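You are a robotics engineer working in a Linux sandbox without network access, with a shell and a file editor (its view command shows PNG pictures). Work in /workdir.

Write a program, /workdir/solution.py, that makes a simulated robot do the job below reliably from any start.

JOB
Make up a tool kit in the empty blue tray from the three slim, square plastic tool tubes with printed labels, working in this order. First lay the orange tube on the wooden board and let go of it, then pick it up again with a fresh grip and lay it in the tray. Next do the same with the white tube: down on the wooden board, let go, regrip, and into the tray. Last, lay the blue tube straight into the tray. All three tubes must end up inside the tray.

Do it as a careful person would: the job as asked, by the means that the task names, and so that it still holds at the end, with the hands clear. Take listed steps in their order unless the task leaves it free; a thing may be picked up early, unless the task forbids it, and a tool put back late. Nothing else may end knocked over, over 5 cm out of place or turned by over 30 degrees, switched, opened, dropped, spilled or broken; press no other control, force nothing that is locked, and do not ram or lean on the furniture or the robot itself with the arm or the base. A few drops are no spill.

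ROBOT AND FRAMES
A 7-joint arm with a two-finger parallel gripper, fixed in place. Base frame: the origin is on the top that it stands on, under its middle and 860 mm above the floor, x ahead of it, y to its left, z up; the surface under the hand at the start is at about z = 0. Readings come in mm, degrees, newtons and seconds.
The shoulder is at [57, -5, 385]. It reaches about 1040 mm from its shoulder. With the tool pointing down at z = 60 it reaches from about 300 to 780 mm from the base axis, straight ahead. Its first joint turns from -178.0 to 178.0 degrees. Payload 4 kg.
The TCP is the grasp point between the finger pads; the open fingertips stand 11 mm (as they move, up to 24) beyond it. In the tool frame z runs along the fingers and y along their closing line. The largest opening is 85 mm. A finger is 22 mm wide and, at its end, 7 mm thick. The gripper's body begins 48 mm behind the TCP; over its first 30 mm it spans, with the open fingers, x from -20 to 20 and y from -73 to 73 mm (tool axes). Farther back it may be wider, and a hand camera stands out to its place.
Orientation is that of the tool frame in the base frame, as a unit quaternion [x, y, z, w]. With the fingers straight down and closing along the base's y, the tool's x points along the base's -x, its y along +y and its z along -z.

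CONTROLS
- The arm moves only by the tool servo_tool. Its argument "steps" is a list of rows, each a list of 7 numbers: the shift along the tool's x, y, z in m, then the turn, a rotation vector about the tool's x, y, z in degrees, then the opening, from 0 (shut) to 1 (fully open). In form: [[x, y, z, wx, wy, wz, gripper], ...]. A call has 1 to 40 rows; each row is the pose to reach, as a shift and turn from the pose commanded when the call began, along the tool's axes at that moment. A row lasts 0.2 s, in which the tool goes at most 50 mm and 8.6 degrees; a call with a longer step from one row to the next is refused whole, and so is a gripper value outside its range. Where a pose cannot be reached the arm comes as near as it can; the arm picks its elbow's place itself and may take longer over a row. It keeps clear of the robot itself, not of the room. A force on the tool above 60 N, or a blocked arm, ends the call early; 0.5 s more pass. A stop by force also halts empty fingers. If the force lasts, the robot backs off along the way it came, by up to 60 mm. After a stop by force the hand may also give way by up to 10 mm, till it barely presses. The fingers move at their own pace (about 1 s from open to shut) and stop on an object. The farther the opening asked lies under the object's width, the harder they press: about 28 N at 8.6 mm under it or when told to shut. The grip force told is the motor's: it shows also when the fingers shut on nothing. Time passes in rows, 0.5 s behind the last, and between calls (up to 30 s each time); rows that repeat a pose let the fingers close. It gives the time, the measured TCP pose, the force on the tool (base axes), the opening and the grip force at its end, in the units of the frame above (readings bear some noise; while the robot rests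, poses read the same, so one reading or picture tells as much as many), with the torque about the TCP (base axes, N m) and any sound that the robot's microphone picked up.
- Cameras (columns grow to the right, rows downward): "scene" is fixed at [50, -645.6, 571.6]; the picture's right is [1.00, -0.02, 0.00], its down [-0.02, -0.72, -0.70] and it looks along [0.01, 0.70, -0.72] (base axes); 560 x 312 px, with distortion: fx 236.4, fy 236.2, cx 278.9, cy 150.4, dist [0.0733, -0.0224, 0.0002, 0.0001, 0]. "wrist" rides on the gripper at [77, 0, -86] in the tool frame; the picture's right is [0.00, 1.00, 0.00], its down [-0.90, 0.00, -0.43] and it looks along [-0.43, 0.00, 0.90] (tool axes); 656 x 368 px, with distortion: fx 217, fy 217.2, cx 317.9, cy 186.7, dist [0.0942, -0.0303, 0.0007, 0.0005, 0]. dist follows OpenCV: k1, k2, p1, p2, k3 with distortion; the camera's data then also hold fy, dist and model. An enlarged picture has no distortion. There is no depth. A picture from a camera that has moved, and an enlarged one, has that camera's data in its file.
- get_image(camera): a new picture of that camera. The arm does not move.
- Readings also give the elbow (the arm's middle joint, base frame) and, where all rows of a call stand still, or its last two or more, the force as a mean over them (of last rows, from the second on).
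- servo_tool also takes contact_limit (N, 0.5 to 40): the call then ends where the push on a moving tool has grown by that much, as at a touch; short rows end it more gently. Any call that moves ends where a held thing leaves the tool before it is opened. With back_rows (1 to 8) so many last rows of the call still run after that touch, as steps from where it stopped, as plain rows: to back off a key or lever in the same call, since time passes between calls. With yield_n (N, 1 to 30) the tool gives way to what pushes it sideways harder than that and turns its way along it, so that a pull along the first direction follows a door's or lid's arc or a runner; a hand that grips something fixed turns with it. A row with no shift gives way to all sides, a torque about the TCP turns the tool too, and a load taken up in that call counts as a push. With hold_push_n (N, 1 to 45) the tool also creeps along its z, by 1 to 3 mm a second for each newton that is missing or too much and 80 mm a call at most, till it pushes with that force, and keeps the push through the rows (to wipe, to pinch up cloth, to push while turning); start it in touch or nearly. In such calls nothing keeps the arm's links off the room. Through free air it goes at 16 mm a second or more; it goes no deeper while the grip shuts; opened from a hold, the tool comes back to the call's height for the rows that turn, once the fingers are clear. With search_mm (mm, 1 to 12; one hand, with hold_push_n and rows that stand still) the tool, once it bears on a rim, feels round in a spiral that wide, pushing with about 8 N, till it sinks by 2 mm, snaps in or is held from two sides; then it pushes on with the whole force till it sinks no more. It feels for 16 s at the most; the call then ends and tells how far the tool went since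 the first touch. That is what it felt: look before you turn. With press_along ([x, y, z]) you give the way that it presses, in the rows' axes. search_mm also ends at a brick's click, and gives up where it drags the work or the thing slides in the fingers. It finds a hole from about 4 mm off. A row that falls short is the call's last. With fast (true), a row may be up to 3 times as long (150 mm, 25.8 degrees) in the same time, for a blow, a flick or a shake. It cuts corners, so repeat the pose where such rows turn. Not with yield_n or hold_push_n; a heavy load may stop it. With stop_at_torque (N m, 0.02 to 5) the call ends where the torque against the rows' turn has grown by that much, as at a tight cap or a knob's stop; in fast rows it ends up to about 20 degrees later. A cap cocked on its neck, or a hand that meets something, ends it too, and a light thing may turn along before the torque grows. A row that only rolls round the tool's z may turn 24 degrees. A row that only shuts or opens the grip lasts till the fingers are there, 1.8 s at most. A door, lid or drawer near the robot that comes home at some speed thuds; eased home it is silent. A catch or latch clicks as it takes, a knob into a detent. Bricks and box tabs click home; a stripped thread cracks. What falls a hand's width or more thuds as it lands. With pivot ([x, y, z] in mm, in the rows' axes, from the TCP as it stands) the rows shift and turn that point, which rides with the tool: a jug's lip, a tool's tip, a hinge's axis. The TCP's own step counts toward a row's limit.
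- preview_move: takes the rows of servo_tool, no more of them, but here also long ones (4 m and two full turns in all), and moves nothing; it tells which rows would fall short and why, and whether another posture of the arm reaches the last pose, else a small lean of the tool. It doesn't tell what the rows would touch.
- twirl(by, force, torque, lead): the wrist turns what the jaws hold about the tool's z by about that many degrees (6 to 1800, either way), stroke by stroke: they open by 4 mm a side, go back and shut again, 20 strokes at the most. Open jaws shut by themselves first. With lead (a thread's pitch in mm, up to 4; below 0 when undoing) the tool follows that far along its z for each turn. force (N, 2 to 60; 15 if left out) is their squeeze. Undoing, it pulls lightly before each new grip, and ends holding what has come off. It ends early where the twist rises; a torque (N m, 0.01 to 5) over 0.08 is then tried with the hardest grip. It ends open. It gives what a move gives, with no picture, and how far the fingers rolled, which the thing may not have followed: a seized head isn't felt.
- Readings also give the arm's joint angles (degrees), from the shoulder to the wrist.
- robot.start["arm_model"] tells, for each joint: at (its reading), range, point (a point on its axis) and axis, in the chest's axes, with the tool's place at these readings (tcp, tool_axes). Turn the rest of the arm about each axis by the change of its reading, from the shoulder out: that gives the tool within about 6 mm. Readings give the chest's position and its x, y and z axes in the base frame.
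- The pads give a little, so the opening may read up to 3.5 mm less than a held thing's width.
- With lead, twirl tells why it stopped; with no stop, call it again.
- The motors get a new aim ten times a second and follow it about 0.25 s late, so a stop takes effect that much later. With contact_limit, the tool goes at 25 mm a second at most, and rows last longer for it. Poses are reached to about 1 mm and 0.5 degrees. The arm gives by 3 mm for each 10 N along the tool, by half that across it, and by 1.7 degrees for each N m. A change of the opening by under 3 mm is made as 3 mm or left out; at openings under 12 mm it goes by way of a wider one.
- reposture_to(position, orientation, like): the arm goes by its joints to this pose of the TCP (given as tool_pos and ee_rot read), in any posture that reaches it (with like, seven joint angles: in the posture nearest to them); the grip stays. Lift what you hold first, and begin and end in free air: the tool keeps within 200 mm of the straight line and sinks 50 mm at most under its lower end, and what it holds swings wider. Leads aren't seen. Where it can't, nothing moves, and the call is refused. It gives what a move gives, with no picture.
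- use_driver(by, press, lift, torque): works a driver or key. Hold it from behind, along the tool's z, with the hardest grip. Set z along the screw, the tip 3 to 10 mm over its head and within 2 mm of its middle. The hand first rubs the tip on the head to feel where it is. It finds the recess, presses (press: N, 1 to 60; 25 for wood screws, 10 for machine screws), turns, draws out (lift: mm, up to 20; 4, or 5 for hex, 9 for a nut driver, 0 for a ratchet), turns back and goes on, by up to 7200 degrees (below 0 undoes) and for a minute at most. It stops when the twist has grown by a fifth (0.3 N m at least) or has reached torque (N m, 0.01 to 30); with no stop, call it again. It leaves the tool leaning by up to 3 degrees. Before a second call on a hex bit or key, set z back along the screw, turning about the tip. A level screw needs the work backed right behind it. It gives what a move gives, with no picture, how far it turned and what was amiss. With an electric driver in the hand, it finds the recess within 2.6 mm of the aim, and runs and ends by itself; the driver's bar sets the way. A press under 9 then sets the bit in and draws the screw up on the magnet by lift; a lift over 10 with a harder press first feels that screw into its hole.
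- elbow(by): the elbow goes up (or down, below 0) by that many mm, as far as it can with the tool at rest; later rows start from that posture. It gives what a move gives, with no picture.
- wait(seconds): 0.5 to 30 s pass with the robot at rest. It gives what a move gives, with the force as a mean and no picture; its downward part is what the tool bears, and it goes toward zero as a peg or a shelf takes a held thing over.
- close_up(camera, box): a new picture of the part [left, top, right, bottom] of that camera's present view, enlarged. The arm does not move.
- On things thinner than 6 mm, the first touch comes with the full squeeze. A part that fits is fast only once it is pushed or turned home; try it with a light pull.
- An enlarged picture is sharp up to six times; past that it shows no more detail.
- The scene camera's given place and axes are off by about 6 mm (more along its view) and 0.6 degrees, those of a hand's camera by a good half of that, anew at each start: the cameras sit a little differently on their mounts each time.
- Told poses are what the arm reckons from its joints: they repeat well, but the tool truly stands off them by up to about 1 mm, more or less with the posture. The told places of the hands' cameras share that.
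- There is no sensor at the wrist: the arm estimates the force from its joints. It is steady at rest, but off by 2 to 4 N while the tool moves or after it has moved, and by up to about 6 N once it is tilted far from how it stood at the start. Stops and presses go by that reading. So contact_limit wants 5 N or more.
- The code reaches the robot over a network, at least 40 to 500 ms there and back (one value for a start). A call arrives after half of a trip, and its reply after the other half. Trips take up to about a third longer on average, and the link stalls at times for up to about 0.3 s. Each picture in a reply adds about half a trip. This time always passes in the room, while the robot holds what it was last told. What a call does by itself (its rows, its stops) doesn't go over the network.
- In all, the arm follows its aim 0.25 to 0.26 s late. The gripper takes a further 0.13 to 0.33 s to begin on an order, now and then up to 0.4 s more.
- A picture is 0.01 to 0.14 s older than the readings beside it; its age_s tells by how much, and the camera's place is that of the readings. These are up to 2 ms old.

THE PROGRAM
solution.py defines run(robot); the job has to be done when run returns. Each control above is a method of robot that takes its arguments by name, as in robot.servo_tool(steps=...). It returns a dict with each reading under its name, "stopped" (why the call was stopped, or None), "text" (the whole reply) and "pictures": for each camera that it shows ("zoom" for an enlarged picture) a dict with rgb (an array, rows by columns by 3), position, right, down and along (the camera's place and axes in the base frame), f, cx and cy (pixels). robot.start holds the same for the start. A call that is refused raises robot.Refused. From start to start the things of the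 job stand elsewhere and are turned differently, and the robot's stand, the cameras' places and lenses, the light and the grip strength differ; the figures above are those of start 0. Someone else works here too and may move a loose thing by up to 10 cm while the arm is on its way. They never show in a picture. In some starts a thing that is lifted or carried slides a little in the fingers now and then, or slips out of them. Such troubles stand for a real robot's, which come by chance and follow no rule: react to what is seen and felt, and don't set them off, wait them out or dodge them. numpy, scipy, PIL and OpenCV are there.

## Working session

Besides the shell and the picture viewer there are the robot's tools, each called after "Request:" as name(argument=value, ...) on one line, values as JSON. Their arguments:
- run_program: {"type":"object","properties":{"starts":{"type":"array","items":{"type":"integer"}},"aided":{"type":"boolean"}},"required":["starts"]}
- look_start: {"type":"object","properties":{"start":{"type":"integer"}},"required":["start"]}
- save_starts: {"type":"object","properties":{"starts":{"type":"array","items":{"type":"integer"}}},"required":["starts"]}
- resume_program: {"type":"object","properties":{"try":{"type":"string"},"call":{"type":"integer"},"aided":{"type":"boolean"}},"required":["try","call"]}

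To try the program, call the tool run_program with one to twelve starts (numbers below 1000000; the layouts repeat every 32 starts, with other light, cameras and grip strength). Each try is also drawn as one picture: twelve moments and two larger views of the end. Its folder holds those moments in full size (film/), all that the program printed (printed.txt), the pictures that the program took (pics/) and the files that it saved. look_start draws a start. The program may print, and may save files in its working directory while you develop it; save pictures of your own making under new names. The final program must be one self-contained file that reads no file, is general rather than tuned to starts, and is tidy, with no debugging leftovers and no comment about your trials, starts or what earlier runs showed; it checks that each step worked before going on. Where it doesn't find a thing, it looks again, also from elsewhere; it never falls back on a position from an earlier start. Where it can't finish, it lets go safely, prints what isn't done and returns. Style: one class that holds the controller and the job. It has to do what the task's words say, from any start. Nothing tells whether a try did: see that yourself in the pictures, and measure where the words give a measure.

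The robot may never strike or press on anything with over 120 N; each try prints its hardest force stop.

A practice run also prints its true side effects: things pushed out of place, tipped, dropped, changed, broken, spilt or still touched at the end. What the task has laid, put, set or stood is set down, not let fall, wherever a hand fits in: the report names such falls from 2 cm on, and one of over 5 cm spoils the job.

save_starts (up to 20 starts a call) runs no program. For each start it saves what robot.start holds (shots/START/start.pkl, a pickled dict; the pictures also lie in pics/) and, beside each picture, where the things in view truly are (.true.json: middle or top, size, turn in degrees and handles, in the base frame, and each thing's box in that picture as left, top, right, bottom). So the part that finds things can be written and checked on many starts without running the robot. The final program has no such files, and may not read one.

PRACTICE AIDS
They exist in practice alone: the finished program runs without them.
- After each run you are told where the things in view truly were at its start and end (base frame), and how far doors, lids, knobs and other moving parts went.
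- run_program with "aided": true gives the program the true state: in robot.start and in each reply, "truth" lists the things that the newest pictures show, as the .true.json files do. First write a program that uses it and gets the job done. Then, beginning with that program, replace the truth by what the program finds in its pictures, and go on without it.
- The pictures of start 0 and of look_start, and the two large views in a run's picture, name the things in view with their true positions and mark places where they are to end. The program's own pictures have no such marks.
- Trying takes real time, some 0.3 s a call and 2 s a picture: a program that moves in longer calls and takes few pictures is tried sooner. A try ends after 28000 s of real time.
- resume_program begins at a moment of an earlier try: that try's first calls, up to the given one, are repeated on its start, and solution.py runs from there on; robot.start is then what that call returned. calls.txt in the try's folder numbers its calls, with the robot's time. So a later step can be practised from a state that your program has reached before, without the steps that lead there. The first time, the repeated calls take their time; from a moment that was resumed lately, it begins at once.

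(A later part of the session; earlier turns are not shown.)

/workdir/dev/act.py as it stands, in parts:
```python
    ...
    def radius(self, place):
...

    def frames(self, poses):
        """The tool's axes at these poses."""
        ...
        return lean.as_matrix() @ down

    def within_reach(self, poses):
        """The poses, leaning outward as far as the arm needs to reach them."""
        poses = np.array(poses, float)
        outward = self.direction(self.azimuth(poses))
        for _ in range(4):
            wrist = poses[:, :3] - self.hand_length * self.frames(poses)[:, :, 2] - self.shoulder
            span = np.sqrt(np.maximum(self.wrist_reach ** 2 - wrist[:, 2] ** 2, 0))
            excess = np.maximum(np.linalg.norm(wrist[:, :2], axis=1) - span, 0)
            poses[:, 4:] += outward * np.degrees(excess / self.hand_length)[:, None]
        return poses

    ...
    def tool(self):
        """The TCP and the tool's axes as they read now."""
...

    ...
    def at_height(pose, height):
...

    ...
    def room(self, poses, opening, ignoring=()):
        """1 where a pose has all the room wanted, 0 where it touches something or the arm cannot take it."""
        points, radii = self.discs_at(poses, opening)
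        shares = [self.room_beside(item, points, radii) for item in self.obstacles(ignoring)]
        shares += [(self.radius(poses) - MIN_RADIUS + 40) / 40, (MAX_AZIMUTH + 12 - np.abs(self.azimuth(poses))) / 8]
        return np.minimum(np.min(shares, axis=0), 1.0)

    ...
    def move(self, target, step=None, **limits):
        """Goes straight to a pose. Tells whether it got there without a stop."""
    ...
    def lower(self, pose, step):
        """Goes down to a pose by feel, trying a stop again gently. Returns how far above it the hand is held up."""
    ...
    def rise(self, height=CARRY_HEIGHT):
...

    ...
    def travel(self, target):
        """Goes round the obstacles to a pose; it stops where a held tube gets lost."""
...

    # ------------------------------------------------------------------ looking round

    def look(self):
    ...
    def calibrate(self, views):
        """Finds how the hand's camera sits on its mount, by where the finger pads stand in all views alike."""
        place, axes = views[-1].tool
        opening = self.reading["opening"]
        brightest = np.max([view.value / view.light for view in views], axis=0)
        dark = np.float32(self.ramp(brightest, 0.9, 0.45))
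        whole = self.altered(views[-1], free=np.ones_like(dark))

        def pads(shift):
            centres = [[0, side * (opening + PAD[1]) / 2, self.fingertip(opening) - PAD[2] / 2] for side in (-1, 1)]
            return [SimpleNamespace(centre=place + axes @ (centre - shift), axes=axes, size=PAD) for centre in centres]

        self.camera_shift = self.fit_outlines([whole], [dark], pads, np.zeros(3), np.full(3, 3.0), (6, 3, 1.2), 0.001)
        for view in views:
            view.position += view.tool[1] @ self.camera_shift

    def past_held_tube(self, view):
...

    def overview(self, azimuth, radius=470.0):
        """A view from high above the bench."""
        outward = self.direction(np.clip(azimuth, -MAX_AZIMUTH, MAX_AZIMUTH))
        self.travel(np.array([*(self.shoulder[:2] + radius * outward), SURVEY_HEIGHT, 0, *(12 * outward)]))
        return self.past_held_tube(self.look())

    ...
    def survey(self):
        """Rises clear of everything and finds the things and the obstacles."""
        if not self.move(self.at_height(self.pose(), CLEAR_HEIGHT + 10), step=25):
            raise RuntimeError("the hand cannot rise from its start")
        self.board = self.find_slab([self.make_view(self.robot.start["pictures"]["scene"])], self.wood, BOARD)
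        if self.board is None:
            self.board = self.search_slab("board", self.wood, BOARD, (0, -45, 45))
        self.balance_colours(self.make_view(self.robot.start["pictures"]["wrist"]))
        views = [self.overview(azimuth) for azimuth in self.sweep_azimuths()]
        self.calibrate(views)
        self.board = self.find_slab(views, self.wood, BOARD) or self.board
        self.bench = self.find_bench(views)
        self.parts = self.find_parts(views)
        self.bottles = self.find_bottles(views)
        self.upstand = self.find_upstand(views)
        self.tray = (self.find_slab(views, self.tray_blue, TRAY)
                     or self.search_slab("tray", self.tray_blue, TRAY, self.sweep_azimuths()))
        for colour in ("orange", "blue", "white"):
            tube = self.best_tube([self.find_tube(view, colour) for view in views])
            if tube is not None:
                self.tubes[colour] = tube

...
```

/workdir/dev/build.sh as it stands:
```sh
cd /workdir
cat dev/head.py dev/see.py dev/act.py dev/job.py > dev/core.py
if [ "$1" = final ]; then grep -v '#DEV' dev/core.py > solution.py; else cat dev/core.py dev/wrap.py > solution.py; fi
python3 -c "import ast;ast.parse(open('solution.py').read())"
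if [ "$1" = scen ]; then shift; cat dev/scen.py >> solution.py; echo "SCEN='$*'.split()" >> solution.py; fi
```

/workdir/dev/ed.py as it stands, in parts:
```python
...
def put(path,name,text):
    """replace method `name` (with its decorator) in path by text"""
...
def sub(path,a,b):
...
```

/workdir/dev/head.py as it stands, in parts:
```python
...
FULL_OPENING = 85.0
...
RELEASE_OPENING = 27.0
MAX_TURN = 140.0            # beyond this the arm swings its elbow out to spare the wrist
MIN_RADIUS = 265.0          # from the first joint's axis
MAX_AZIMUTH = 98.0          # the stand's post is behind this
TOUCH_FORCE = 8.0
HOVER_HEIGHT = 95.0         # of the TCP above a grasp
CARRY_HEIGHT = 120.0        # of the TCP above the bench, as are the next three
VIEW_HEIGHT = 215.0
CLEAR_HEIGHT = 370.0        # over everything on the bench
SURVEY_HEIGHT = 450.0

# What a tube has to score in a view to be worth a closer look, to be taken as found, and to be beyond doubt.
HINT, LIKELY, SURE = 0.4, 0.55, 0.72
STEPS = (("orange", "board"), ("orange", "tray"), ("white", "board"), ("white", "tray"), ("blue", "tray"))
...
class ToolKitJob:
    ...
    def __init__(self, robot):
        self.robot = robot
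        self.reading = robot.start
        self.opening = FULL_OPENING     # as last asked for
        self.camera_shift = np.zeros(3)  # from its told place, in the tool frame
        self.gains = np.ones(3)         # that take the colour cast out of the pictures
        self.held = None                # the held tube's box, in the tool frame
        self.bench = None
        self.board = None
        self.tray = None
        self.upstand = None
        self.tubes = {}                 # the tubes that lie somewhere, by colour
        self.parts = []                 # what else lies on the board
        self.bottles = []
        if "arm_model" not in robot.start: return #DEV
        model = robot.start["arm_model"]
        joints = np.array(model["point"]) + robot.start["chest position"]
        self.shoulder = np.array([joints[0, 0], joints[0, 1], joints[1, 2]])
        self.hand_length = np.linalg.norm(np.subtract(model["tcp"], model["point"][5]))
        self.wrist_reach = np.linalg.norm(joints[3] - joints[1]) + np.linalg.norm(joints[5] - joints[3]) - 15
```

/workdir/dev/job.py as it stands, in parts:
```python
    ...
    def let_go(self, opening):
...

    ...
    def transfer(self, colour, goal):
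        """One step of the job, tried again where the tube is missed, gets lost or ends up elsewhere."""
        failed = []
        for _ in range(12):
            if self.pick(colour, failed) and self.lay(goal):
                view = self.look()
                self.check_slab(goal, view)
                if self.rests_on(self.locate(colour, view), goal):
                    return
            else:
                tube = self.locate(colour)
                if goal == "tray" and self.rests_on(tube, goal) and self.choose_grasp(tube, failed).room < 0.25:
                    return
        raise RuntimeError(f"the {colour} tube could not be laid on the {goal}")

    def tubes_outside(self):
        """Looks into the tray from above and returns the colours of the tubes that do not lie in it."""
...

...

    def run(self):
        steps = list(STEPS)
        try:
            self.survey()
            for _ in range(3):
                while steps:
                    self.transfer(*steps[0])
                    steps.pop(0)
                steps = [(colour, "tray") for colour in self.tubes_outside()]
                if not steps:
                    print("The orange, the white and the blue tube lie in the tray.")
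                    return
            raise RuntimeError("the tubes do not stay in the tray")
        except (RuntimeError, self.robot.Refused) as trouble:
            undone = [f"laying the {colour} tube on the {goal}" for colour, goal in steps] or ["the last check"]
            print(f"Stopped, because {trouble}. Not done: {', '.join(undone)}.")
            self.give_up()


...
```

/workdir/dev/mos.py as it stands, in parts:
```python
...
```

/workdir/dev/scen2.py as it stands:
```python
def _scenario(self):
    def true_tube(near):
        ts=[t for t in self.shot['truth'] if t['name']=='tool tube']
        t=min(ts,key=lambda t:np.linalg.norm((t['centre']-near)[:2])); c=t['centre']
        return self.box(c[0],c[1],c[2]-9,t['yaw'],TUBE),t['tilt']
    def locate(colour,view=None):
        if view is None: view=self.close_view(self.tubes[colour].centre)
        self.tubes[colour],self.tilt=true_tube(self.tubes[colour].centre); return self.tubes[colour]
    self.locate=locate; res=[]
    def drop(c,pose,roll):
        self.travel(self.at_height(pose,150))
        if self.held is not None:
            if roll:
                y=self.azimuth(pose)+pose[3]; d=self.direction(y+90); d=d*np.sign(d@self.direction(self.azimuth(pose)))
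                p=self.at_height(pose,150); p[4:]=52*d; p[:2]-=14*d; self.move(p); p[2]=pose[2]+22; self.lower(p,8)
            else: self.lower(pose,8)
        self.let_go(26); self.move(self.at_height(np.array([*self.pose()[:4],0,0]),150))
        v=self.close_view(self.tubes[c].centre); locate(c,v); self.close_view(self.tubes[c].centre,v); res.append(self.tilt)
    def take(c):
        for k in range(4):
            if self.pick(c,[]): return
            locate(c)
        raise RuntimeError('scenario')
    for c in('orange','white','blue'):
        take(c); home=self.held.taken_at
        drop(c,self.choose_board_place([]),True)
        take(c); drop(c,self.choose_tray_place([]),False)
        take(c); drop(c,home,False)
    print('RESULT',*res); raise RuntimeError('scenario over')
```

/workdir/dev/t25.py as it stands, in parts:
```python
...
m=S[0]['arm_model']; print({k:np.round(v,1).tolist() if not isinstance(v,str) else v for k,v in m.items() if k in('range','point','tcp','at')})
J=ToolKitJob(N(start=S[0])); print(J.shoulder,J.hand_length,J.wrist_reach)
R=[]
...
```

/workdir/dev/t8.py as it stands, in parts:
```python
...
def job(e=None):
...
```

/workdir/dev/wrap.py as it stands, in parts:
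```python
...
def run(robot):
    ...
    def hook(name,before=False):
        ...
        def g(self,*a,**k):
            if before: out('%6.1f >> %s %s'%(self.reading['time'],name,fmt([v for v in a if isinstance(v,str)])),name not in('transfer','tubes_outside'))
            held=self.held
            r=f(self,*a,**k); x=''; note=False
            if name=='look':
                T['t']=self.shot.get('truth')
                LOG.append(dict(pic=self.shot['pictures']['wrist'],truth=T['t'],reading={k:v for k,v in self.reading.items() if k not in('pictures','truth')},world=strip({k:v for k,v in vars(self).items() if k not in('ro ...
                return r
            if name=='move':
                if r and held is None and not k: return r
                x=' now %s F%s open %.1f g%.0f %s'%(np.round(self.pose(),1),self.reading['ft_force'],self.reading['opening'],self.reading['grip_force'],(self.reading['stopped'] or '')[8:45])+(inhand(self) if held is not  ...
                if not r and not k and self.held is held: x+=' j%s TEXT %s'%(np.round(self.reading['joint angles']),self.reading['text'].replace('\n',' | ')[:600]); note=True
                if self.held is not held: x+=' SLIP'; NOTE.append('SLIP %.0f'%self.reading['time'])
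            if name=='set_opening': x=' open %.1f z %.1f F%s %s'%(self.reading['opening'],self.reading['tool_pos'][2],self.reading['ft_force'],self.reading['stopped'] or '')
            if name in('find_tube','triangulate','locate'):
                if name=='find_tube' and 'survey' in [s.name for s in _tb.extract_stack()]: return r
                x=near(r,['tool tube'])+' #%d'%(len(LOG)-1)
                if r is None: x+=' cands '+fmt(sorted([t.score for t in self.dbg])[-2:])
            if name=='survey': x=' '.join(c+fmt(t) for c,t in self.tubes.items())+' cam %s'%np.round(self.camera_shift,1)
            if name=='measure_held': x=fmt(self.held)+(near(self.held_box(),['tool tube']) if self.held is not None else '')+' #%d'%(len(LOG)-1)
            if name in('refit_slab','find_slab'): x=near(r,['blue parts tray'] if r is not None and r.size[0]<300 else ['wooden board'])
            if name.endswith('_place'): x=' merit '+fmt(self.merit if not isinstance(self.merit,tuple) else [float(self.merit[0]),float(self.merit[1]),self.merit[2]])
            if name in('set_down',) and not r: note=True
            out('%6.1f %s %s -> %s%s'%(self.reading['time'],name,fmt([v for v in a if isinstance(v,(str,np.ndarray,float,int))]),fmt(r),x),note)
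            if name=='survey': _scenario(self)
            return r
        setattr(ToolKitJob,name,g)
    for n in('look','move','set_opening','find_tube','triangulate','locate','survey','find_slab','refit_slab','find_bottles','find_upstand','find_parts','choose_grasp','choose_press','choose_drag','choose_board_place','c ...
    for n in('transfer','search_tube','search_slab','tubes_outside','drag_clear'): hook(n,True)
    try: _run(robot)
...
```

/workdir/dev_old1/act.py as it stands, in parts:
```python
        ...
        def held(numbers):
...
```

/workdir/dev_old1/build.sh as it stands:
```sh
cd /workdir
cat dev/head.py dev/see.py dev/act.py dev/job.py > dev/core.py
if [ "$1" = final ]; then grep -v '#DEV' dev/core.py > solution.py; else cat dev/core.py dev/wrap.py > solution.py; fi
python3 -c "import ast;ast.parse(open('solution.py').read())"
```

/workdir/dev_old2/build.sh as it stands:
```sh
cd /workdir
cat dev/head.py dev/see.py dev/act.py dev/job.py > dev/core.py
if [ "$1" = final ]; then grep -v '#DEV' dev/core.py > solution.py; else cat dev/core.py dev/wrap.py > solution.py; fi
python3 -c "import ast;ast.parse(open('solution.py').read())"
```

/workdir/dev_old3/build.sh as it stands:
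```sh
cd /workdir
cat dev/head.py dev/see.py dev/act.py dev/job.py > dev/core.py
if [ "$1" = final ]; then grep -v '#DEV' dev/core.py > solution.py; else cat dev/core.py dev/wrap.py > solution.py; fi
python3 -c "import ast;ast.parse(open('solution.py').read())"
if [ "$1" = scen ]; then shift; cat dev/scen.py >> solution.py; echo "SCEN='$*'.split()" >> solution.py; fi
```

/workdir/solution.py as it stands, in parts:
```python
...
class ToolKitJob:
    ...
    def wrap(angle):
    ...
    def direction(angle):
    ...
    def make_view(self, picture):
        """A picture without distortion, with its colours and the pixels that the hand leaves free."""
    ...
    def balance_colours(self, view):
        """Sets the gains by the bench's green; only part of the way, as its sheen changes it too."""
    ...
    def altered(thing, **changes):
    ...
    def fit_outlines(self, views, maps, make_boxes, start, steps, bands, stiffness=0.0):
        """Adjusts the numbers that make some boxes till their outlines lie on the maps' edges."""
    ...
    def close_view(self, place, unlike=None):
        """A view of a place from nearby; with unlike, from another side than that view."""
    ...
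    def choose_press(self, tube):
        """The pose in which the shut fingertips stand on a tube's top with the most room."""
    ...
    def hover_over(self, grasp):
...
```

```bash
cd /workdir; cat > /tmp/e6.py <<'EOF'
import sys; sys.path.insert(0,'dev')
from ed import put, sub
sub('dev/head.py','''        self.wrist_reach = np.linalg.norm(joints[3] - joints[1]) + np.linalg.norm(joints[5] - joints[3]) - 15
''','''        self.upper_arm, self.forearm = np.linalg.norm(joints[[3, 5]] - joints[[1, 3]], axis=1)
''')
sub('dev/head.py','''MIN_RADIUS = 265.0          # from the first joint's axis
''','''MIN_RADIUS = 265.0          # from the first joint's axis
WRIST_BEND = 4.0            # a straighter wrist may flip over
''')
put('dev/act.py','within_reach','''
    def wrists(self, poses):
        """Where the wrist is at these poses, seen from the shoulder."""
        return poses[:, :3] - self.hand_length * self.frames(poses)[:, :, 2] - self.shoulder

    def wrist_bend(self, poses):
        """How far the hand is bent inward from the forearm's line, with the elbow up."""
        wrist = self.wrists(poses)
        span = np.linalg.norm(wrist, axis=1)
        cosine = (span ** 2 + self.forearm ** 2 - self.upper_arm ** 2) / (2 * span * self.forearm)
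        forearm_lean = np.degrees(np.arccos(-wrist[:, 2] / span) - np.arccos(np.clip(cosine, -1, 1)))
        return forearm_lean - (poses[:, 4:] * self.direction(self.azimuth(poses))).sum(axis=1)

    def within_reach(self, poses):
        """The poses, leaning outward as far as the arm needs to reach them."""
        poses = np.array(poses, float)
        outward = self.direction(self.azimuth(poses))
        for _ in range(4):
            wrist = self.wrists(poses)
            span = np.sqrt(np.maximum((self.upper_arm + self.forearm - 15) ** 2 - wrist[:, 2] ** 2, 0))
            excess = np.maximum(np.linalg.norm(wrist[:, :2], axis=1) - span, 0)
            poses[:, 4:] += outward * np.degrees(excess / self.hand_length)[:, None]
        return poses
''')
sub('dev/act.py','''        shares += [(self.radius(poses) - MIN_RADIUS + 40) / 40, (MAX_AZIMUTH + 12 - np.abs(self.azimuth(poses))) / 8]
''','''        shares += [1 + (self.radius(poses) - MIN_RADIUS) / 40, 1 + (self.wrist_bend(poses) - WRIST_BEND) / 14,
                   1.5 + (MAX_AZIMUTH - np.abs(self.azimuth(poses))) / 8]
''')
sub('dev/act.py','''    # ------------------------------------------------------------------ looking round
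''','''    def restore_posture(self):
        """Where the wrist has flipped over, takes the arm back to its usual posture, high above everything."""
        if self.reading["joint angles"][5] > -15:
            return
        self.rise(SURVEY_HEIGHT)
        if self.pose()[2] < CLEAR_HEIGHT:
            raise RuntimeError("the hand cannot rise")
        azimuth = float(self.azimuth(self.pose()))
        poses = np.array([[*(self.shoulder[:2] + SURVEY_RADIUS * self.direction(azimuth)), SURVEY_HEIGHT, 0, 0, 0]])
        self.reading = self.robot.reposture_to(position=poses[0, :3].tolist(), like=[azimuth, 15, 0, 85, 0, 80, 0],
                                               orientation=Rotation.from_matrix(self.frames(poses)[0]).as_quat().tolist())

    # ------------------------------------------------------------------ looking round
''')
sub('dev/act.py','radius=470.0','radius=SURVEY_RADIUS')
sub('dev/head.py','''SURVEY_HEIGHT = 450.0
''','''SURVEY_HEIGHT = 450.0
SURVEY_RADIUS = 470.0
''')
sub('dev/job.py','''        for _ in range(12):
            if self.pick''','''        for _ in range(10):
            self.restore_posture()
            if self.pick''')
put('dev/job.py','give_up','''
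    def back_off(self):
        """Lays a held tube back where it was taken from and lifts the hand clear."""
        if self.held is not None:
            pose = self.held.taken_at
            try:
                self.travel(self.at_height(pose, max(pose[2] + 40, CARRY_HEIGHT)))
            except RuntimeError:
                pose = self.pose()
            if self.held is not None:
                self.lower(self.at_height(pose, 15), 5)
                self.let_go(RELEASE_OPENING)
        self.rise(VIEW_HEIGHT)

    def work(self):
        """Goes on with the job from where it stands, till a last look shows all three tubes in the tray."""
        self.restore_posture()
        if self.tray is None:
            self.survey()
        for _ in range(3):
            while self.steps:
                self.transfer(*self.steps[0])
                self.steps.pop(0)
            self.steps = [(colour, "tray") for colour in self.tubes_outside()]
            if not self.steps:
                return
        raise RuntimeError("the tubes do not stay in the tray")
''')
put('dev/job.py','run','''
    def run(self):
        self.balance_colours(self.make_view(self.robot.start["pictures"]["wrist"]))
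        for _ in range(3):
            try:
                self.work()
            except (RuntimeError, self.robot.Refused) as trouble:
                print(f"Backing off, because {trouble}.")
                self.back_off()
            else:
                print("The orange, the white and the blue tube lie in the tray.")
                return
        undone = [f"laying the {colour} tube on the {goal}" for colour, goal in self.steps] or ["the last check"]
        print(f"Stopped. Not done: {', '.join(undone)}.")
''')
sub('dev/act.py','''        self.balance_colours(self.make_view(self.robot.start["pictures"]["wrist"]))
''','')
sub('dev/act.py','''        self.camera_shift = self.fit_outlines([whole], [dark], pads, np.zeros(3), np.full(3, 3.0), (6, 3, 1.2), 0.001)
        for view in views:
            view.position += view.tool[1] @ self.camera_shift''','''        shift = self.fit_outlines([whole], [dark], pads, np.zeros(3), np.full(3, 3.0), (6, 3, 1.2), 0.001)
        self.camera_shift = self.camera_shift + shift
        for view in views:
            view.position += view.tool[1] @ shift''')
sub('dev/head.py','''        self.opening = FULL_OPENING ''','''        self.steps = list(STEPS)        # still to be done
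        self.opening = FULL_OPENING ''')
sub('dev/wrap.py',"('robot','reading','shot','dbg')","('robot','reading','shot','dbg','locate')")
sub('dev/wrap.py',"'drag_clear')","'drag_clear','back_off')")
sub('dev/wrap.py',"'rests_on',","'rests_on','restore_posture',")
sub('dev/wrap.py',"            if name in('set_down',)","            if name=='restore_posture': x=' j%s'%np.round(self.reading['joint angles'])\n            if name in('set_down',)")
for f in('dev/scen.py','dev/scen2.py'):
    s=open(f).read().replace("raise RuntimeError('scenario')","raise KeyError('scenario')").replace("raise RuntimeError('scenario over')","raise KeyError('scenario over')"); open(f,'w').write(s)
sub('dev/scen2.py','d=d*np.sign(d@','d=-d*np.sign(d@')
sub('dev/scen2.py','p[4:]=52*d; p[:2]-=14*d; self.move(p); p[2]=pose[2]+22','p[4:]=62*d; p[:2]-=14*d; self.move(p); p[2]=pose[2]+25')
sub('dev/scen2.py',"        for k in range(4):\n","        for k in range(4):\n            self.restore_posture()\n")
EOF
python3 /tmp/e6.py; sh dev/build.sh; cat dev/scen2.py >> solution.py; sed -i 's/J.wrist_reach/J.upper_arm,J.forearm/; s/r\[.elbow.\]\[2\]\])/J.wrist_bend(p[None])[0]])/' dev/t25.py; python3 dev/t25.py | tail -22 | head -12; python3 dev/t21.py | tail -8
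```

```text
[-128.   -9. -122.   21.  -46.   -0. -136. -101.  280.   26. -124.   -9.   -0.]
[ 93.  84.  54. 138.  61.  88. 121.  98. 762. 452. 118.  13.  88.]
[ 15.  39. -14.  85.  12.  62.   0.  25. 470. 152.   0.   0.  59.]
[[-24.  51.   0. 130.   3.  -0.  22. -24. 321.  27.  25.  -0.  -0.]
 [-12.  45.  -0. 135. -46.  -0. -13. -12. 300.  57. -60.   0.  -0.]
 [-11.  45.   0. 134.   9.   0.  50. -11. 301.  56.  59.   0.   0.]
 [  6.  46.  -3. 132.  38.   3.   2.   9. 313.  56.  40.  -0.   2.]
 [  6.  46.  -3. 132.  47.   3.   8.   9. 313.  56.  55.   0.   2.]
 [  5.  46.  -4. 132.  47.   4.  11.   8. 314.  57.  58.  -0.   3.]
 [-42.  51.  -5. 127.  61.   4. -16. -38. 339.  27.  44.   0.   2.]
 [-27.  32.  -6. 138.  -4.   4.  31. -19. 307. 128.  24.   6.   4.]]
[[-42.  51.  -5. 127.  61.   4. -16. -38. 339.  27.  44.   0.   2.]
0.74 21 orange 26 [51.0, 0.0, 0.0] 34.0 False
0.74 29 white 48 [48.0, 0.0, 0.0] 0.0 False
0.75 2 orange 48 [36.0, -6.0, 1.0] 34.0 False
0.76 12 orange 48 [47.0, 0.0, 0.0] 24.0 False
0.76 26 orange 48 [-5.0, 0.0, 0.0] 12.0 False
0.78 25 orange 48 [44.0, 0.0, 0.0] 34.0 False
0.83 8 blue 48 [104.0, 0.0, 0.0] 24.0 False
0.08123588562011719 []
```

Request:
run_program(starts=[38,66,69,53,40], aided=true)

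```text
start 38: the program ran to its end; ended at 450 s after 256 calls; force stops 0; side effects: none; picture: runs/017_start38/film.png
truly, at the start (base frame, mm): tool tube middle [463.0, 368.0, 9.0], turned -90.0 degrees; wooden board top [400.0, 84.0, 30.0], turned 0.0 degrees; blue parts tray top [636.0, 331.0, 4.0], turned -87.0 degrees; tool tube middle [375.0, -262.0, 9.0], turned 125.0 degrees; tool tube middle [525.0, -156.0, 9.0], turned -133.0 degrees; lid middle [320.0, 400.0, 284.0], turned 50.0 degrees; lid middle [230.0, 380.0, 284.0], turned 0.0 degrees; water bottle middle [320.0, 400.0, 144.0], turned 50.0 degrees; lid middle [325.0, 495.0, 284.0], turned 150.0 degrees; water bottle middle [230.0, 380.0, 144.0], turned 0.0 degrees; anodised end cover middle [510.0, 84.0, 41.0], turned 12.0 degrees; steel flange middle [300.0, 114.0, 46.0], turned 0.0 degrees; wooden board middle [400.0, 84.0, 15.0], turned 3.0 degrees; lid middle [230.0, 475.0, 284.0], turned 100.0 degrees; water bottle middle [325.0, 495.0, 144.0], turned 150.0 degrees; water bottle middle [230.0, 475.0, 144.0], turned 100.0 degrees
truly, at the end (base frame, mm): tool tube middle [462.0, 367.0, 9.0], turned -90.0 degrees; wooden board top [400.0, 84.0, 30.0], turned 0.0 degrees; blue parts tray top [636.0, 331.0, 4.0], turned -88.0 degrees; tool tube middle [376.0, -263.0, 9.0], turned 125.0 degrees; tool tube middle [523.0, -136.0, 9.0], turned -156.0 degrees; anodised end cover middle [510.0, 84.0, 41.0], turned 12.0 degrees; wooden board middle [400.0, 84.0, 15.0], turned 3.0 degrees; steel flange middle [300.0, 114.0, 46.0], turned 0.0 degrees
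truly, parts that move: spray bottle trigger turns from 0 (shut) to 20 (open) degrees: -0 at the start, -0 to -0 on the way, -0 at the end; workbench end cabinet second drawer slides from 0 (shut) to 410 (open) mm: 0 at the start, 0 to 0 on the way, 0 at the end; workbench end cabinet third drawer slides from 0 (shut) to 410 (open) mm: 0 at the start, 0 to 0 on the way, 0 at the end
RESULT 0 0 0 0 0 0 90 90 90
SLIP 60 | SLIP 213 |  257.8 >> drag_clear [] | SLIP 331 | EXC KeyError('scenario over') | ..5

start 66: the program ran to its end; ended at 421 s after 218 calls; force stops 0; side effects: none; picture: runs/017_start66/film.png
truly, at the start (base frame, mm): tool tube middle [371.0, 365.0, 9.0], turned -97.0 degrees; wooden board top [350.0, -59.0, 30.0], turned 0.0 degrees; blue parts tray top [581.0, 404.0, 4.0], turned 174.0 degrees; tool tube middle [303.0, -288.0, 9.0], turned -33.0 degrees; tool tube middle [582.0, -296.0, 9.0], turned 13.0 degrees; anodised end cover middle [460.0, -59.0, 41.0], turned 12.0 degrees; wooden board middle [350.0, -59.0, 15.0], turned 3.0 degrees; steel flange middle [250.0, -29.0, 46.0], turned 0.0 degrees
truly, at the end (base frame, mm): tool tube middle [367.0, 332.0, 9.0], turned -97.0 degrees; wooden board top [350.0, -59.0, 30.0], turned 0.0 degrees; blue parts tray top [581.0, 404.0, 4.0], turned 173.0 degrees; tool tube middle [304.0, -288.0, 9.0], turned -33.0 degrees; tool tube middle [582.0, -297.0, 9.0], turned 13.0 degrees; anodised end cover middle [460.0, -59.0, 41.0], turned 12.0 degrees; wooden board middle [350.0, -59.0, 15.0], turned 3.0 degrees
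truly, parts that move: spray bottle trigger turns from 0 (shut) to 20 (open) degrees: -0 at the start, -0 to -0 on the way, -0 at the end; workbench end cabinet second drawer slides from 0 (shut) to 410 (open) mm: 0 at the start, 0 to 0 on the way, 0 at the end; workbench end cabinet third drawer slides from 0 (shut) to 410 (open) mm: 0 at the start, 0 to 0 on the way, 0 at the end
RESULT 0 0 0 0 0 0 0 0 0
 280.0 move [[ 303. -288.  150.   17.    0.   -0.]] -> False now [ 300 | EXC KeyError('scenario over') | ..2

start 69: the program ran to its end; ended at 426 s after 238 calls; force stops 0; side effects: none; picture: runs/017_start69/film.png
truly, at the start (base frame, mm): tool tube middle [430.0, 239.0, 9.0], turned 6.0 degrees; wooden board top [400.0, -11.0, 30.0], turned 0.0 degrees; blue parts tray top [631.0, 375.0, 4.0], turned -155.0 degrees; tool tube middle [413.0, -339.0, 9.0], turned -174.0 degrees; tool tube middle [555.0, -239.0, 9.0], turned 110.0 degrees; water bottle middle [320.0, 400.0, 144.0], turned 50.0 degrees; lid middle [230.0, 380.0, 284.0], turned 0.0 degrees; water bottle middle [230.0, 380.0, 144.0], turned 0.0 degrees; lid middle [325.0, 495.0, 284.0], turned 150.0 degrees; water bottle middle [325.0, 495.0, 144.0], turned 150.0 degrees; lid middle [230.0, 475.0, 284.0], turned 100.0 degrees; water bottle middle [230.0, 475.0, 144.0], turned 100.0 degrees; steel flange middle [300.0, 19.0, 46.0], turned 0.0 degrees; wooden board middle [400.0, -11.0, 15.0], turned 3.0 degrees; anodised end cover middle [510.0, -11.0, 41.0], turned 12.0 degrees; parts tray middle [631.0, 375.0, 18.0], turned -155.0 degrees
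truly, at the end (base frame, mm): tool tube middle [486.0, 211.0, 9.0], turned 7.0 degrees; wooden board top [400.0, -11.0, 30.0], turned 0.0 degrees; blue parts tray top [631.0, 375.0, 4.0], turned -155.0 degrees; tool tube middle [605.0, 348.0, 13.0], turned -86.0 degrees; tool tube middle [550.0, -226.0, 9.0], turned 111.0 degrees; anodised end cover middle [510.0, -11.0, 41.0], turned 12.0 degrees; wooden board middle [400.0, -11.0, 15.0], turned 3.0 degrees; steel flange middle [300.0, 19.0, 46.0], turned 0.0 degrees; workbench end cabinet top drawer middle [430.0, -91.0, -162.0], slid to 0.0 (shut 0.0, open 410.0)
truly, parts that move: spray bottle trigger turns from 0 (shut) to 20 (open) degrees: -0 at the start, -0 to -0 on the way, -0 at the end; workbench end cabinet top drawer slides from 0 (shut) to 410 (open) mm: 0 at the start, 0 to 0 on the way, 0 at the end; workbench end cabinet second drawer slides from 0 (shut) to 410 (open) mm: 0 at the start, 0 to 0 on the way, 0 at the end; workbench end cabinet third drawer slides from 0 (shut) to 410 (open) mm: 0 at the start, 0 to 0 on the way, 0 at the end
RESULT 0 0 0 0 0 90 0 0 0
SLIP 107 | SLIP 292 | SLIP 412 | EXC KeyError('scenario over') | ..4

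start 53: the program ran to its end; ended at 423 s after 220 calls; force stops 0; side effects: none; picture: runs/017_start53/film.png
truly, at the start (base frame, mm): tool tube middle [529.0, 313.0, 9.0], turned -98.0 degrees; wooden board top [400.0, -10.0, 30.0], turned 0.0 degrees; blue parts tray top [630.0, 310.0, 4.0], turned 0.0 degrees; tool tube middle [327.0, -276.0, 9.0], turned 100.0 degrees; tool tube middle [670.0, -296.0, 9.0], turned -42.0 degrees; anodised end cover middle [510.0, -10.0, 41.0], turned 12.0 degrees; wooden board middle [400.0, -10.0, 15.0], turned 3.0 degrees; steel flange middle [300.0, 20.0, 46.0], turned 0.0 degrees; workbench end cabinet top drawer middle [430.0, -91.0, -162.0], slid to 0.0 (shut 0.0, open 410.0)
truly, at the end (base frame, mm): tool tube middle [525.0, 290.0, 9.0], turned -98.0 degrees; wooden board top [400.0, -10.0, 30.0], turned 0.0 degrees; blue parts tray top [630.0, 310.0, 4.0], turned 0.0 degrees; tool tube middle [327.0, -276.0, 9.0], turned 100.0 degrees; tool tube middle [670.0, -297.0, 9.0], turned -42.0 degrees; anodised end cover middle [510.0, -10.0, 41.0], turned 12.0 degrees; wooden board middle [400.0, -10.0, 15.0], turned 3.0 degrees; steel flange middle [300.0, 20.0, 46.0], turned 0.0 degrees; workbench end cabinet top drawer middle [430.0, -91.0, -162.0], slid to 0.0 (shut 0.0, open 410.0)
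truly, parts that move: workbench end cabinet top drawer slides from 0 (shut) to 410 (open) mm: 0 at the start, 0 to 0 on the way, 0 at the end; workbench end cabinet second drawer slides from 0 (shut) to 410 (open) mm: 0 at the start, 0 to 0 on the way, 0 at the end; workbench end cabinet third drawer slides from 0 (shut) to 410 (open) mm: 0 at the start, 0 to 0 on the way, 0 at the end
RESULT 0 0 0 0 0 0 0 0 0
EXC KeyError('scenario over') | ..1

start 40: the program ran to its end; ended at 457 s after 225 calls; force stops 0; side effects: none; picture: runs/017_start40/film.png
truly, at the start (base frame, mm): tool tube middle [202.0, 431.0, 9.0], turned -135.0 degrees; wooden board top [321.0, 245.0, 30.0], turned 45.0 degrees; blue parts tray top [127.0, 726.0, 4.0], turned 124.0 degrees; tool tube middle [417.0, 74.0, 9.0], turned -126.0 degrees; tool tube middle [583.0, 332.0, 9.0], turned -46.0 degrees; anodised end cover middle [399.0, 322.0, 41.0], turned 57.0 degrees; wooden board middle [321.0, 245.0, 15.0], turned 48.0 degrees; steel flange middle [229.0, 195.0, 46.0], turned 45.0 degrees
truly, at the end (base frame, mm): tool tube middle [201.0, 433.0, 9.0], turned -135.0 degrees; wooden board top [321.0, 245.0, 30.0], turned 45.0 degrees; blue parts tray top [127.0, 726.0, 4.0], turned 124.0 degrees; tool tube middle [417.0, 74.0, 9.0], turned -126.0 degrees; tool tube middle [607.0, 309.0, 9.0], turned -46.0 degrees; anodised end cover middle [399.0, 322.0, 41.0], turned 57.0 degrees; wooden board middle [321.0, 245.0, 15.0], turned 48.0 degrees; steel flange middle [229.0, 195.0, 46.0], turned 45.0 degrees
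RESULT 0 0 0 0 0 0 0 0 0
EXC KeyError('scenario over') | ..1
```

```bash
cd /workdir; grep -B2 -A2 TEXT runs/017_start66/log.txt | cut -c1-700; python3 - <<'EOF'
s=open('dev/scen2.py').read()
a=s.index("            if roll:"); b=s.index("        self.let_go(26)")
s=s[:a]+"            self.lower(pose,8)\n"+s[b:]
s=s.replace("        v=self.close_view(self.tubes[c].centre); locate","""        for k in range(4 if roll else 0):
            t=locate(c)
            if self.tilt: break
            n=t.axes[:,1]*(1 if k%2 else -1); press=self.choose_press(self.altered(t,centre=t.centre+9*n)); self.hover_over(press)
            self.lower(self.at_height(press.pose,press.pose[2]-8),5); self.move(self.pose()+np.append(18*n,[0,0,0]),4,hold_push_n=6); self.rise()
        v=self.close_view(self.tubes[c].centre); locate""")
open('dev/scen2.py','w').write(s)
EOF
sh dev/build.sh; cat dev/scen2.py >> solution.py
```

```text
 273.5 move [[545. 390. 120.  44.  -0.   0.]] -> True now [544.1 390.2 120.4  43.6  -0.3  -0.3] F[-0.5, -2.3, -0.8] open 18.0 g24  inhand [-0.1  0.  18.4] tilt 0
 273.5 pick [white] -> True
 280.0 move [[ 303. -288.  150.   17.    0.   -0.]] -> False now [ 300.6 -287.8  143.7   16.9    0.4    0.2] F[1.1, -0.3, -2.0] open 18.0 g24  inhand [ 0.4  0.1 18.7] tilt 0 j[-36.  35.  21. 120. -26.  29.  42.] TEXT time: 280.0 | tool_pos: [300.6, -287.8, 143.7] | ee_rot: [0.958, -0.286, 0.003, -0.003] | ft_force: [1.1, -0.3, -2.0] | torque: [0.1, 0.28, 0.1] | opening: 18.0 | grip_force: 23.6 | joint angles: [-35.7, 34.7, 20.7, 120.2, -25.5, 29.2, 42.3] | elbow: [253.0, -145.9, 729.0] | joints allow a turn about the tool's z of: [260.0, -220.0] | chest position: [-0.1, 0.1, 384.7] | chest axes: [[1.0, 0.0, 0.0], [0.0, 1.0, 0.0], [0.0, 0.0, 1.0]]
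 281.2 move [[ 303. -288.  150.   17.    0.   -0.],5] -> True now [ 302.9 -288.7  150.8   17.3    0.5   -0.4] F[0.4, -1.0, -2.3] open 18.0 g24  inhand [ 0.   0.2 18.8] tilt 0
 287.3 move [[ 303. -288.   27.   17.    0.   -0.],8] -> True now [ 303.7 -287.9   27.4   17.1    0.4    0.2] F[0.7, -0.1, 4.4] open 18.0 g24  inhand [ 0.2  0.1 18.4] tilt 0
```

Request:
run_program(starts=[38,66,69], aided=true)

```text
start 38: the program ran to its end; ended at 606 s after 352 calls; force stops 0; side effects: none; picture: runs/018_start38/film.png
truly, at the start (base frame, mm): tool tube middle [463.0, 368.0, 9.0], turned -90.0 degrees; wooden board top [400.0, 84.0, 30.0], turned 0.0 degrees; blue parts tray top [636.0, 331.0, 4.0], turned -87.0 degrees; tool tube middle [375.0, -262.0, 9.0], turned 125.0 degrees; tool tube middle [525.0, -156.0, 9.0], turned -133.0 degrees; lid middle [320.0, 400.0, 284.0], turned 50.0 degrees; lid middle [230.0, 380.0, 284.0], turned 0.0 degrees; water bottle middle [320.0, 400.0, 144.0], turned 50.0 degrees; lid middle [325.0, 495.0, 284.0], turned 150.0 degrees; water bottle middle [230.0, 380.0, 144.0], turned 0.0 degrees; anodised end cover middle [510.0, 84.0, 41.0], turned 12.0 degrees; steel flange middle [300.0, 114.0, 46.0], turned 0.0 degrees; wooden board middle [400.0, 84.0, 15.0], turned 3.0 degrees; lid middle [230.0, 475.0, 284.0], turned 100.0 degrees; water bottle middle [325.0, 495.0, 144.0], turned 150.0 degrees; water bottle middle [230.0, 475.0, 144.0], turned 100.0 degrees
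truly, at the end (base frame, mm): tool tube middle [584.0, 334.0, 13.0], turned -173.0 degrees; wooden board top [400.0, 84.0, 30.0], turned 0.0 degrees; blue parts tray top [636.0, 331.0, 4.0], turned -87.0 degrees; tool tube middle [284.0, -289.0, 9.0], turned 120.0 degrees; tool tube middle [525.0, -156.0, 9.0], turned -133.0 degrees; anodised end cover middle [510.0, 84.0, 41.0], turned 12.0 degrees; wooden board middle [400.0, 84.0, 15.0], turned 3.0 degrees
truly, parts that move: spray bottle trigger turns from 0 (shut) to 20 (open) degrees: -0 at the start, -0 to -0 on the way, -0 at the end; workbench end cabinet second drawer slides from 0 (shut) to 410 (open) mm: 0 at the start, 0 to 0 on the way, 0 at the end; workbench end cabinet third drawer slides from 0 (shut) to 410 (open) mm: 0 at the start, 0 to 0 on the way, 0 at the end
RESULT 0 0 180 0 0 0 0 0 0
SLIP 193 | SLIP 213 | EXC KeyError('scenario over') | ..3

start 66: the program ran to its end; ended at 570 s after 302 calls; force stops 0; side effects: none; picture: runs/018_start66/film.png
truly, at the start (base frame, mm): tool tube middle [371.0, 365.0, 9.0], turned -97.0 degrees; wooden board top [350.0, -59.0, 30.0], turned 0.0 degrees; blue parts tray top [581.0, 404.0, 4.0], turned 174.0 degrees; tool tube middle [303.0, -288.0, 9.0], turned -33.0 degrees; tool tube middle [582.0, -296.0, 9.0], turned 13.0 degrees; anodised end cover middle [460.0, -59.0, 41.0], turned 12.0 degrees; wooden board middle [350.0, -59.0, 15.0], turned 3.0 degrees; steel flange middle [250.0, -29.0, 46.0], turned 0.0 degrees
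truly, at the end (base frame, mm): tool tube middle [367.0, 331.0, 9.0], turned -97.0 degrees; wooden board top [350.0, -59.0, 30.0], turned 0.0 degrees; blue parts tray top [581.0, 404.0, 4.0], turned 174.0 degrees; tool tube middle [303.0, -289.0, 9.0], turned -33.0 degrees; tool tube middle [581.0, -296.0, 9.0], turned 13.0 degrees; anodised end cover middle [460.0, -59.0, 41.0], turned 12.0 degrees; wooden board middle [350.0, -59.0, 15.0], turned 3.0 degrees
truly, parts that move: spray bottle trigger turns from 0 (shut) to 20 (open) degrees: -0 at the start, -0 to -0 on the way, -0 at the end; workbench end cabinet second drawer slides from 0 (shut) to 410 (open) mm: 0 at the start, 0 to 0 on the way, 0 at the end; workbench end cabinet third drawer slides from 0 (shut) to 410 (open) mm: 0 at the start, 0 to 0 on the way, 0 at the end
RESULT 0 0 0 90 90 90 0 0 0
EXC KeyError('scenario over') | ..1

start 69: the program ran to its end; ended at 639 s after 362 calls; force stops 0; side effects: none; picture: runs/018_start69/film.png
truly, at the start (base frame, mm): tool tube middle [430.0, 239.0, 9.0], turned 6.0 degrees; wooden board top [400.0, -11.0, 30.0], turned 0.0 degrees; blue parts tray top [631.0, 375.0, 4.0], turned -155.0 degrees; tool tube middle [413.0, -339.0, 9.0], turned -174.0 degrees; tool tube middle [555.0, -239.0, 9.0], turned 110.0 degrees; water bottle middle [320.0, 400.0, 144.0], turned 50.0 degrees; lid middle [230.0, 380.0, 284.0], turned 0.0 degrees; water bottle middle [230.0, 380.0, 144.0], turned 0.0 degrees; lid middle [325.0, 495.0, 284.0], turned 150.0 degrees; water bottle middle [325.0, 495.0, 144.0], turned 150.0 degrees; lid middle [230.0, 475.0, 284.0], turned 100.0 degrees; water bottle middle [230.0, 475.0, 144.0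], turned 100.0 degrees; steel flange middle [300.0, 19.0, 46.0], turned 0.0 degrees; wooden board middle [400.0, -11.0, 15.0], turned 3.0 degrees; anodised end cover middle [510.0, -11.0, 41.0], turned 12.0 degrees; parts tray middle [631.0, 375.0, 18.0], turned -155.0 degrees
truly, at the end (base frame, mm): tool tube middle [430.0, 238.0, 9.0], turned 6.0 degrees; wooden board top [400.0, -11.0, 30.0], turned 0.0 degrees; blue parts tray top [636.0, 377.0, 4.0], turned -155.0 degrees; tool tube middle [449.0, -335.0, 9.0], turned -174.0 degrees; tool tube middle [556.0, -239.0, 9.0], turned 110.0 degrees; anodised end cover middle [510.0, -11.0, 41.0], turned 12.0 degrees; wooden board middle [400.0, -11.0, 15.0], turned 3.0 degrees; steel flange middle [300.0, 19.0, 46.0], turned 0.0 degrees; workbench end cabinet top drawer middle [430.0, -91.0, -162.0], slid to 0.0 (shut 0.0, open 410.0)
truly, parts that move: spray bottle trigger turns from 0 (shut) to 20 (open) degrees: -0 at the start, -0 to -0 on the way, -0 at the end; workbench end cabinet top drawer slides from 0 (shut) to 410 (open) mm: 0 at the start, 0 to 0 on the way, 0 at the end; workbench end cabinet second drawer slides from 0 (shut) to 410 (open) mm: 0 at the start, 0 to 0 on the way, 0 at the end; workbench end cabinet third drawer slides from 0 (shut) to 410 (open) mm: 0 at the start, 0 to 0 on the way, 0 at the end
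RESULT 0 0 90 90 180 180 0 0 0
SLIP 210 | SLIP 339 | SLIP 357 | SLIP 380 | SLIP 597 | EXC KeyError('scenario over') | ..6
```

```bash
cd /workdir; sed -i 's/t=t0))/t=t0,tilt=t and t["tilt"]))/; s/^    print(.time.*/    [print("ROLLED",c,sorted(round(float(x["true"][0]),2) for x in R if x["c"]==c and x["vis"] and x["near"] and x["tilt"] in(90,180))[:14]) for c in("orange","white","blue")]/' dev/t9.py; FAR=0 timeout 570 python3 dev/t9.py '01[78]_*' '015_*' | cut -c1-170; ls runs/016_start66/pics | tr '\n' ' '
```

```text
ROLLED orange [0.91, 0.95, 0.96, 0.97, 0.97, 0.97, 0.97, 0.97, 0.97, 0.98, 0.98, 0.99, 0.99, 0.99]
ROLLED white [0.69, 0.75, 0.76, 0.76, 0.77, 0.77, 0.77, 0.77, 0.78, 0.78, 0.78, 0.78, 0.8, 0.83]
ROLLED blue [0.34, 0.57, 0.89, 0.94, 0.98, 0.98, 0.99, 0.99, 0.99, 0.99]
near orange 176 true [0.   0.66 0.79 0.97] false [0.4  0.6  0.78]
near white 133 true [-1.    0.71  0.76  0.83] false [0.32 0.54 0.73]
near blue 128 true [-1.    0.69  0.86  0.96] false [0.43 0.63 0.7 ]
T 017_69:44 blue -1.00  [655. 335.  13.]
T 018_38:31 white -1.00  [400.  81.  39.]
T 018_38:32 white -1.00  [400.  82.  39.]
T 018_38:33 white -1.00  [400.  82.  39.]
T 015_40:9 orange 0.00  [569. 319.   9.]
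T 017_53:14 orange 0.00  [655. 355.  13.]
T 017_38:45 blue 0.34 [0.44 0.47 0.88 0.91 0.59 0.95 1.   0.  ] [598. 312.  13.]
T 015_40:18 orange 0.48 [0.5  1.   0.99 0.98 0.98 0.94 1.   1.  ] [444. 112.   9.]
T 015_38:16 blue 0.48 [0.52 1.   0.96 0.96 0.98 0.98 1.   1.  ] [ 526. -157.    9.]
F 017_69:20 white 0.55 [0.72 0.89 0.84 0.73 0.99 0.48 1.   0.  ] [738. 434.   9.] [ 413. -339.    9.] -1.00
F 018_38:56 white 0.54 [0.93 0.94 0.82 0.82 0.63 0.46 1.   0.  ] [749. 477.   9.] [ 284. -289.    9.] -1.00
F 015_44:30 blue 0.52 [0.51 0.81 0.69 0.69 0.98 0.97 1.   0.31] [590. 344.  13.] [ 524. -186.    9.] -1.00
F 017_66:14 blue 0.51 [0.44 0.75 0.72 0.99 0.86 0.91 1.   0.02] [641. 332.  61.] [ 582. -296.    9.] -1.00
F 017_53:33 white 0.51 [0.85 0.97 0.46 0.85 0.58 0.51 1.   0.  ] [325.  -3.  39.] [ 327. -276.    9.] -1.00
F 017_69:44 blue 0.51 [0.43 0.81 0.89 0.98 0.84 0.62 1.   0.  ] [666. 316.  39.] [655. 335.  13.] -1.00
F 017_66:25 blue 0.50 [0.74 1.   0.68 0.56 0.94 0.95 1.   0.53] [643. 365.  13.] [ 582. -296.    9.] -1.00
F 018_69:64 orange 0.49 [0.29 0.76 0.77 0.99 0.53 0.76 1.   0.  ] [755. 445.   9.] [430. 238.   9.] 0.35
F 018_38:19 white 0.49 [0.92 0.95 0.85 0.87 0.85 0.37 0.92 0.  ] [743. 511.   9.] [ 375. -262.    9.] -1.00
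000_scene.json 000_scene.png 000_wrist.json 000_wrist.png 006_wrist.json 006_wrist.png 012_wrist.json 012_wrist.png 015_wrist.json 015_wrist.png 019_wrist.json 019_wrist.png 025_wrist.json 025_wrist.png 028_wrist.json 028_wrist.png 030_wrist.json 030_wrist.png 034_wrist.json 034_wrist.png 039_wrist.json 039_wrist.png 058_wrist.json 058_wrist.png 060_wrist.json 060_wrist.png 064_wrist.json 064_wrist.png 069_wrist.json 069_wrist.png 
```

```bash
cd /workdir; python3 dev/mos.py 017_start69:44 018_start38:31 017_start53:14 017_start38:45,44 018_start38:33
```

```text
(no output)
```

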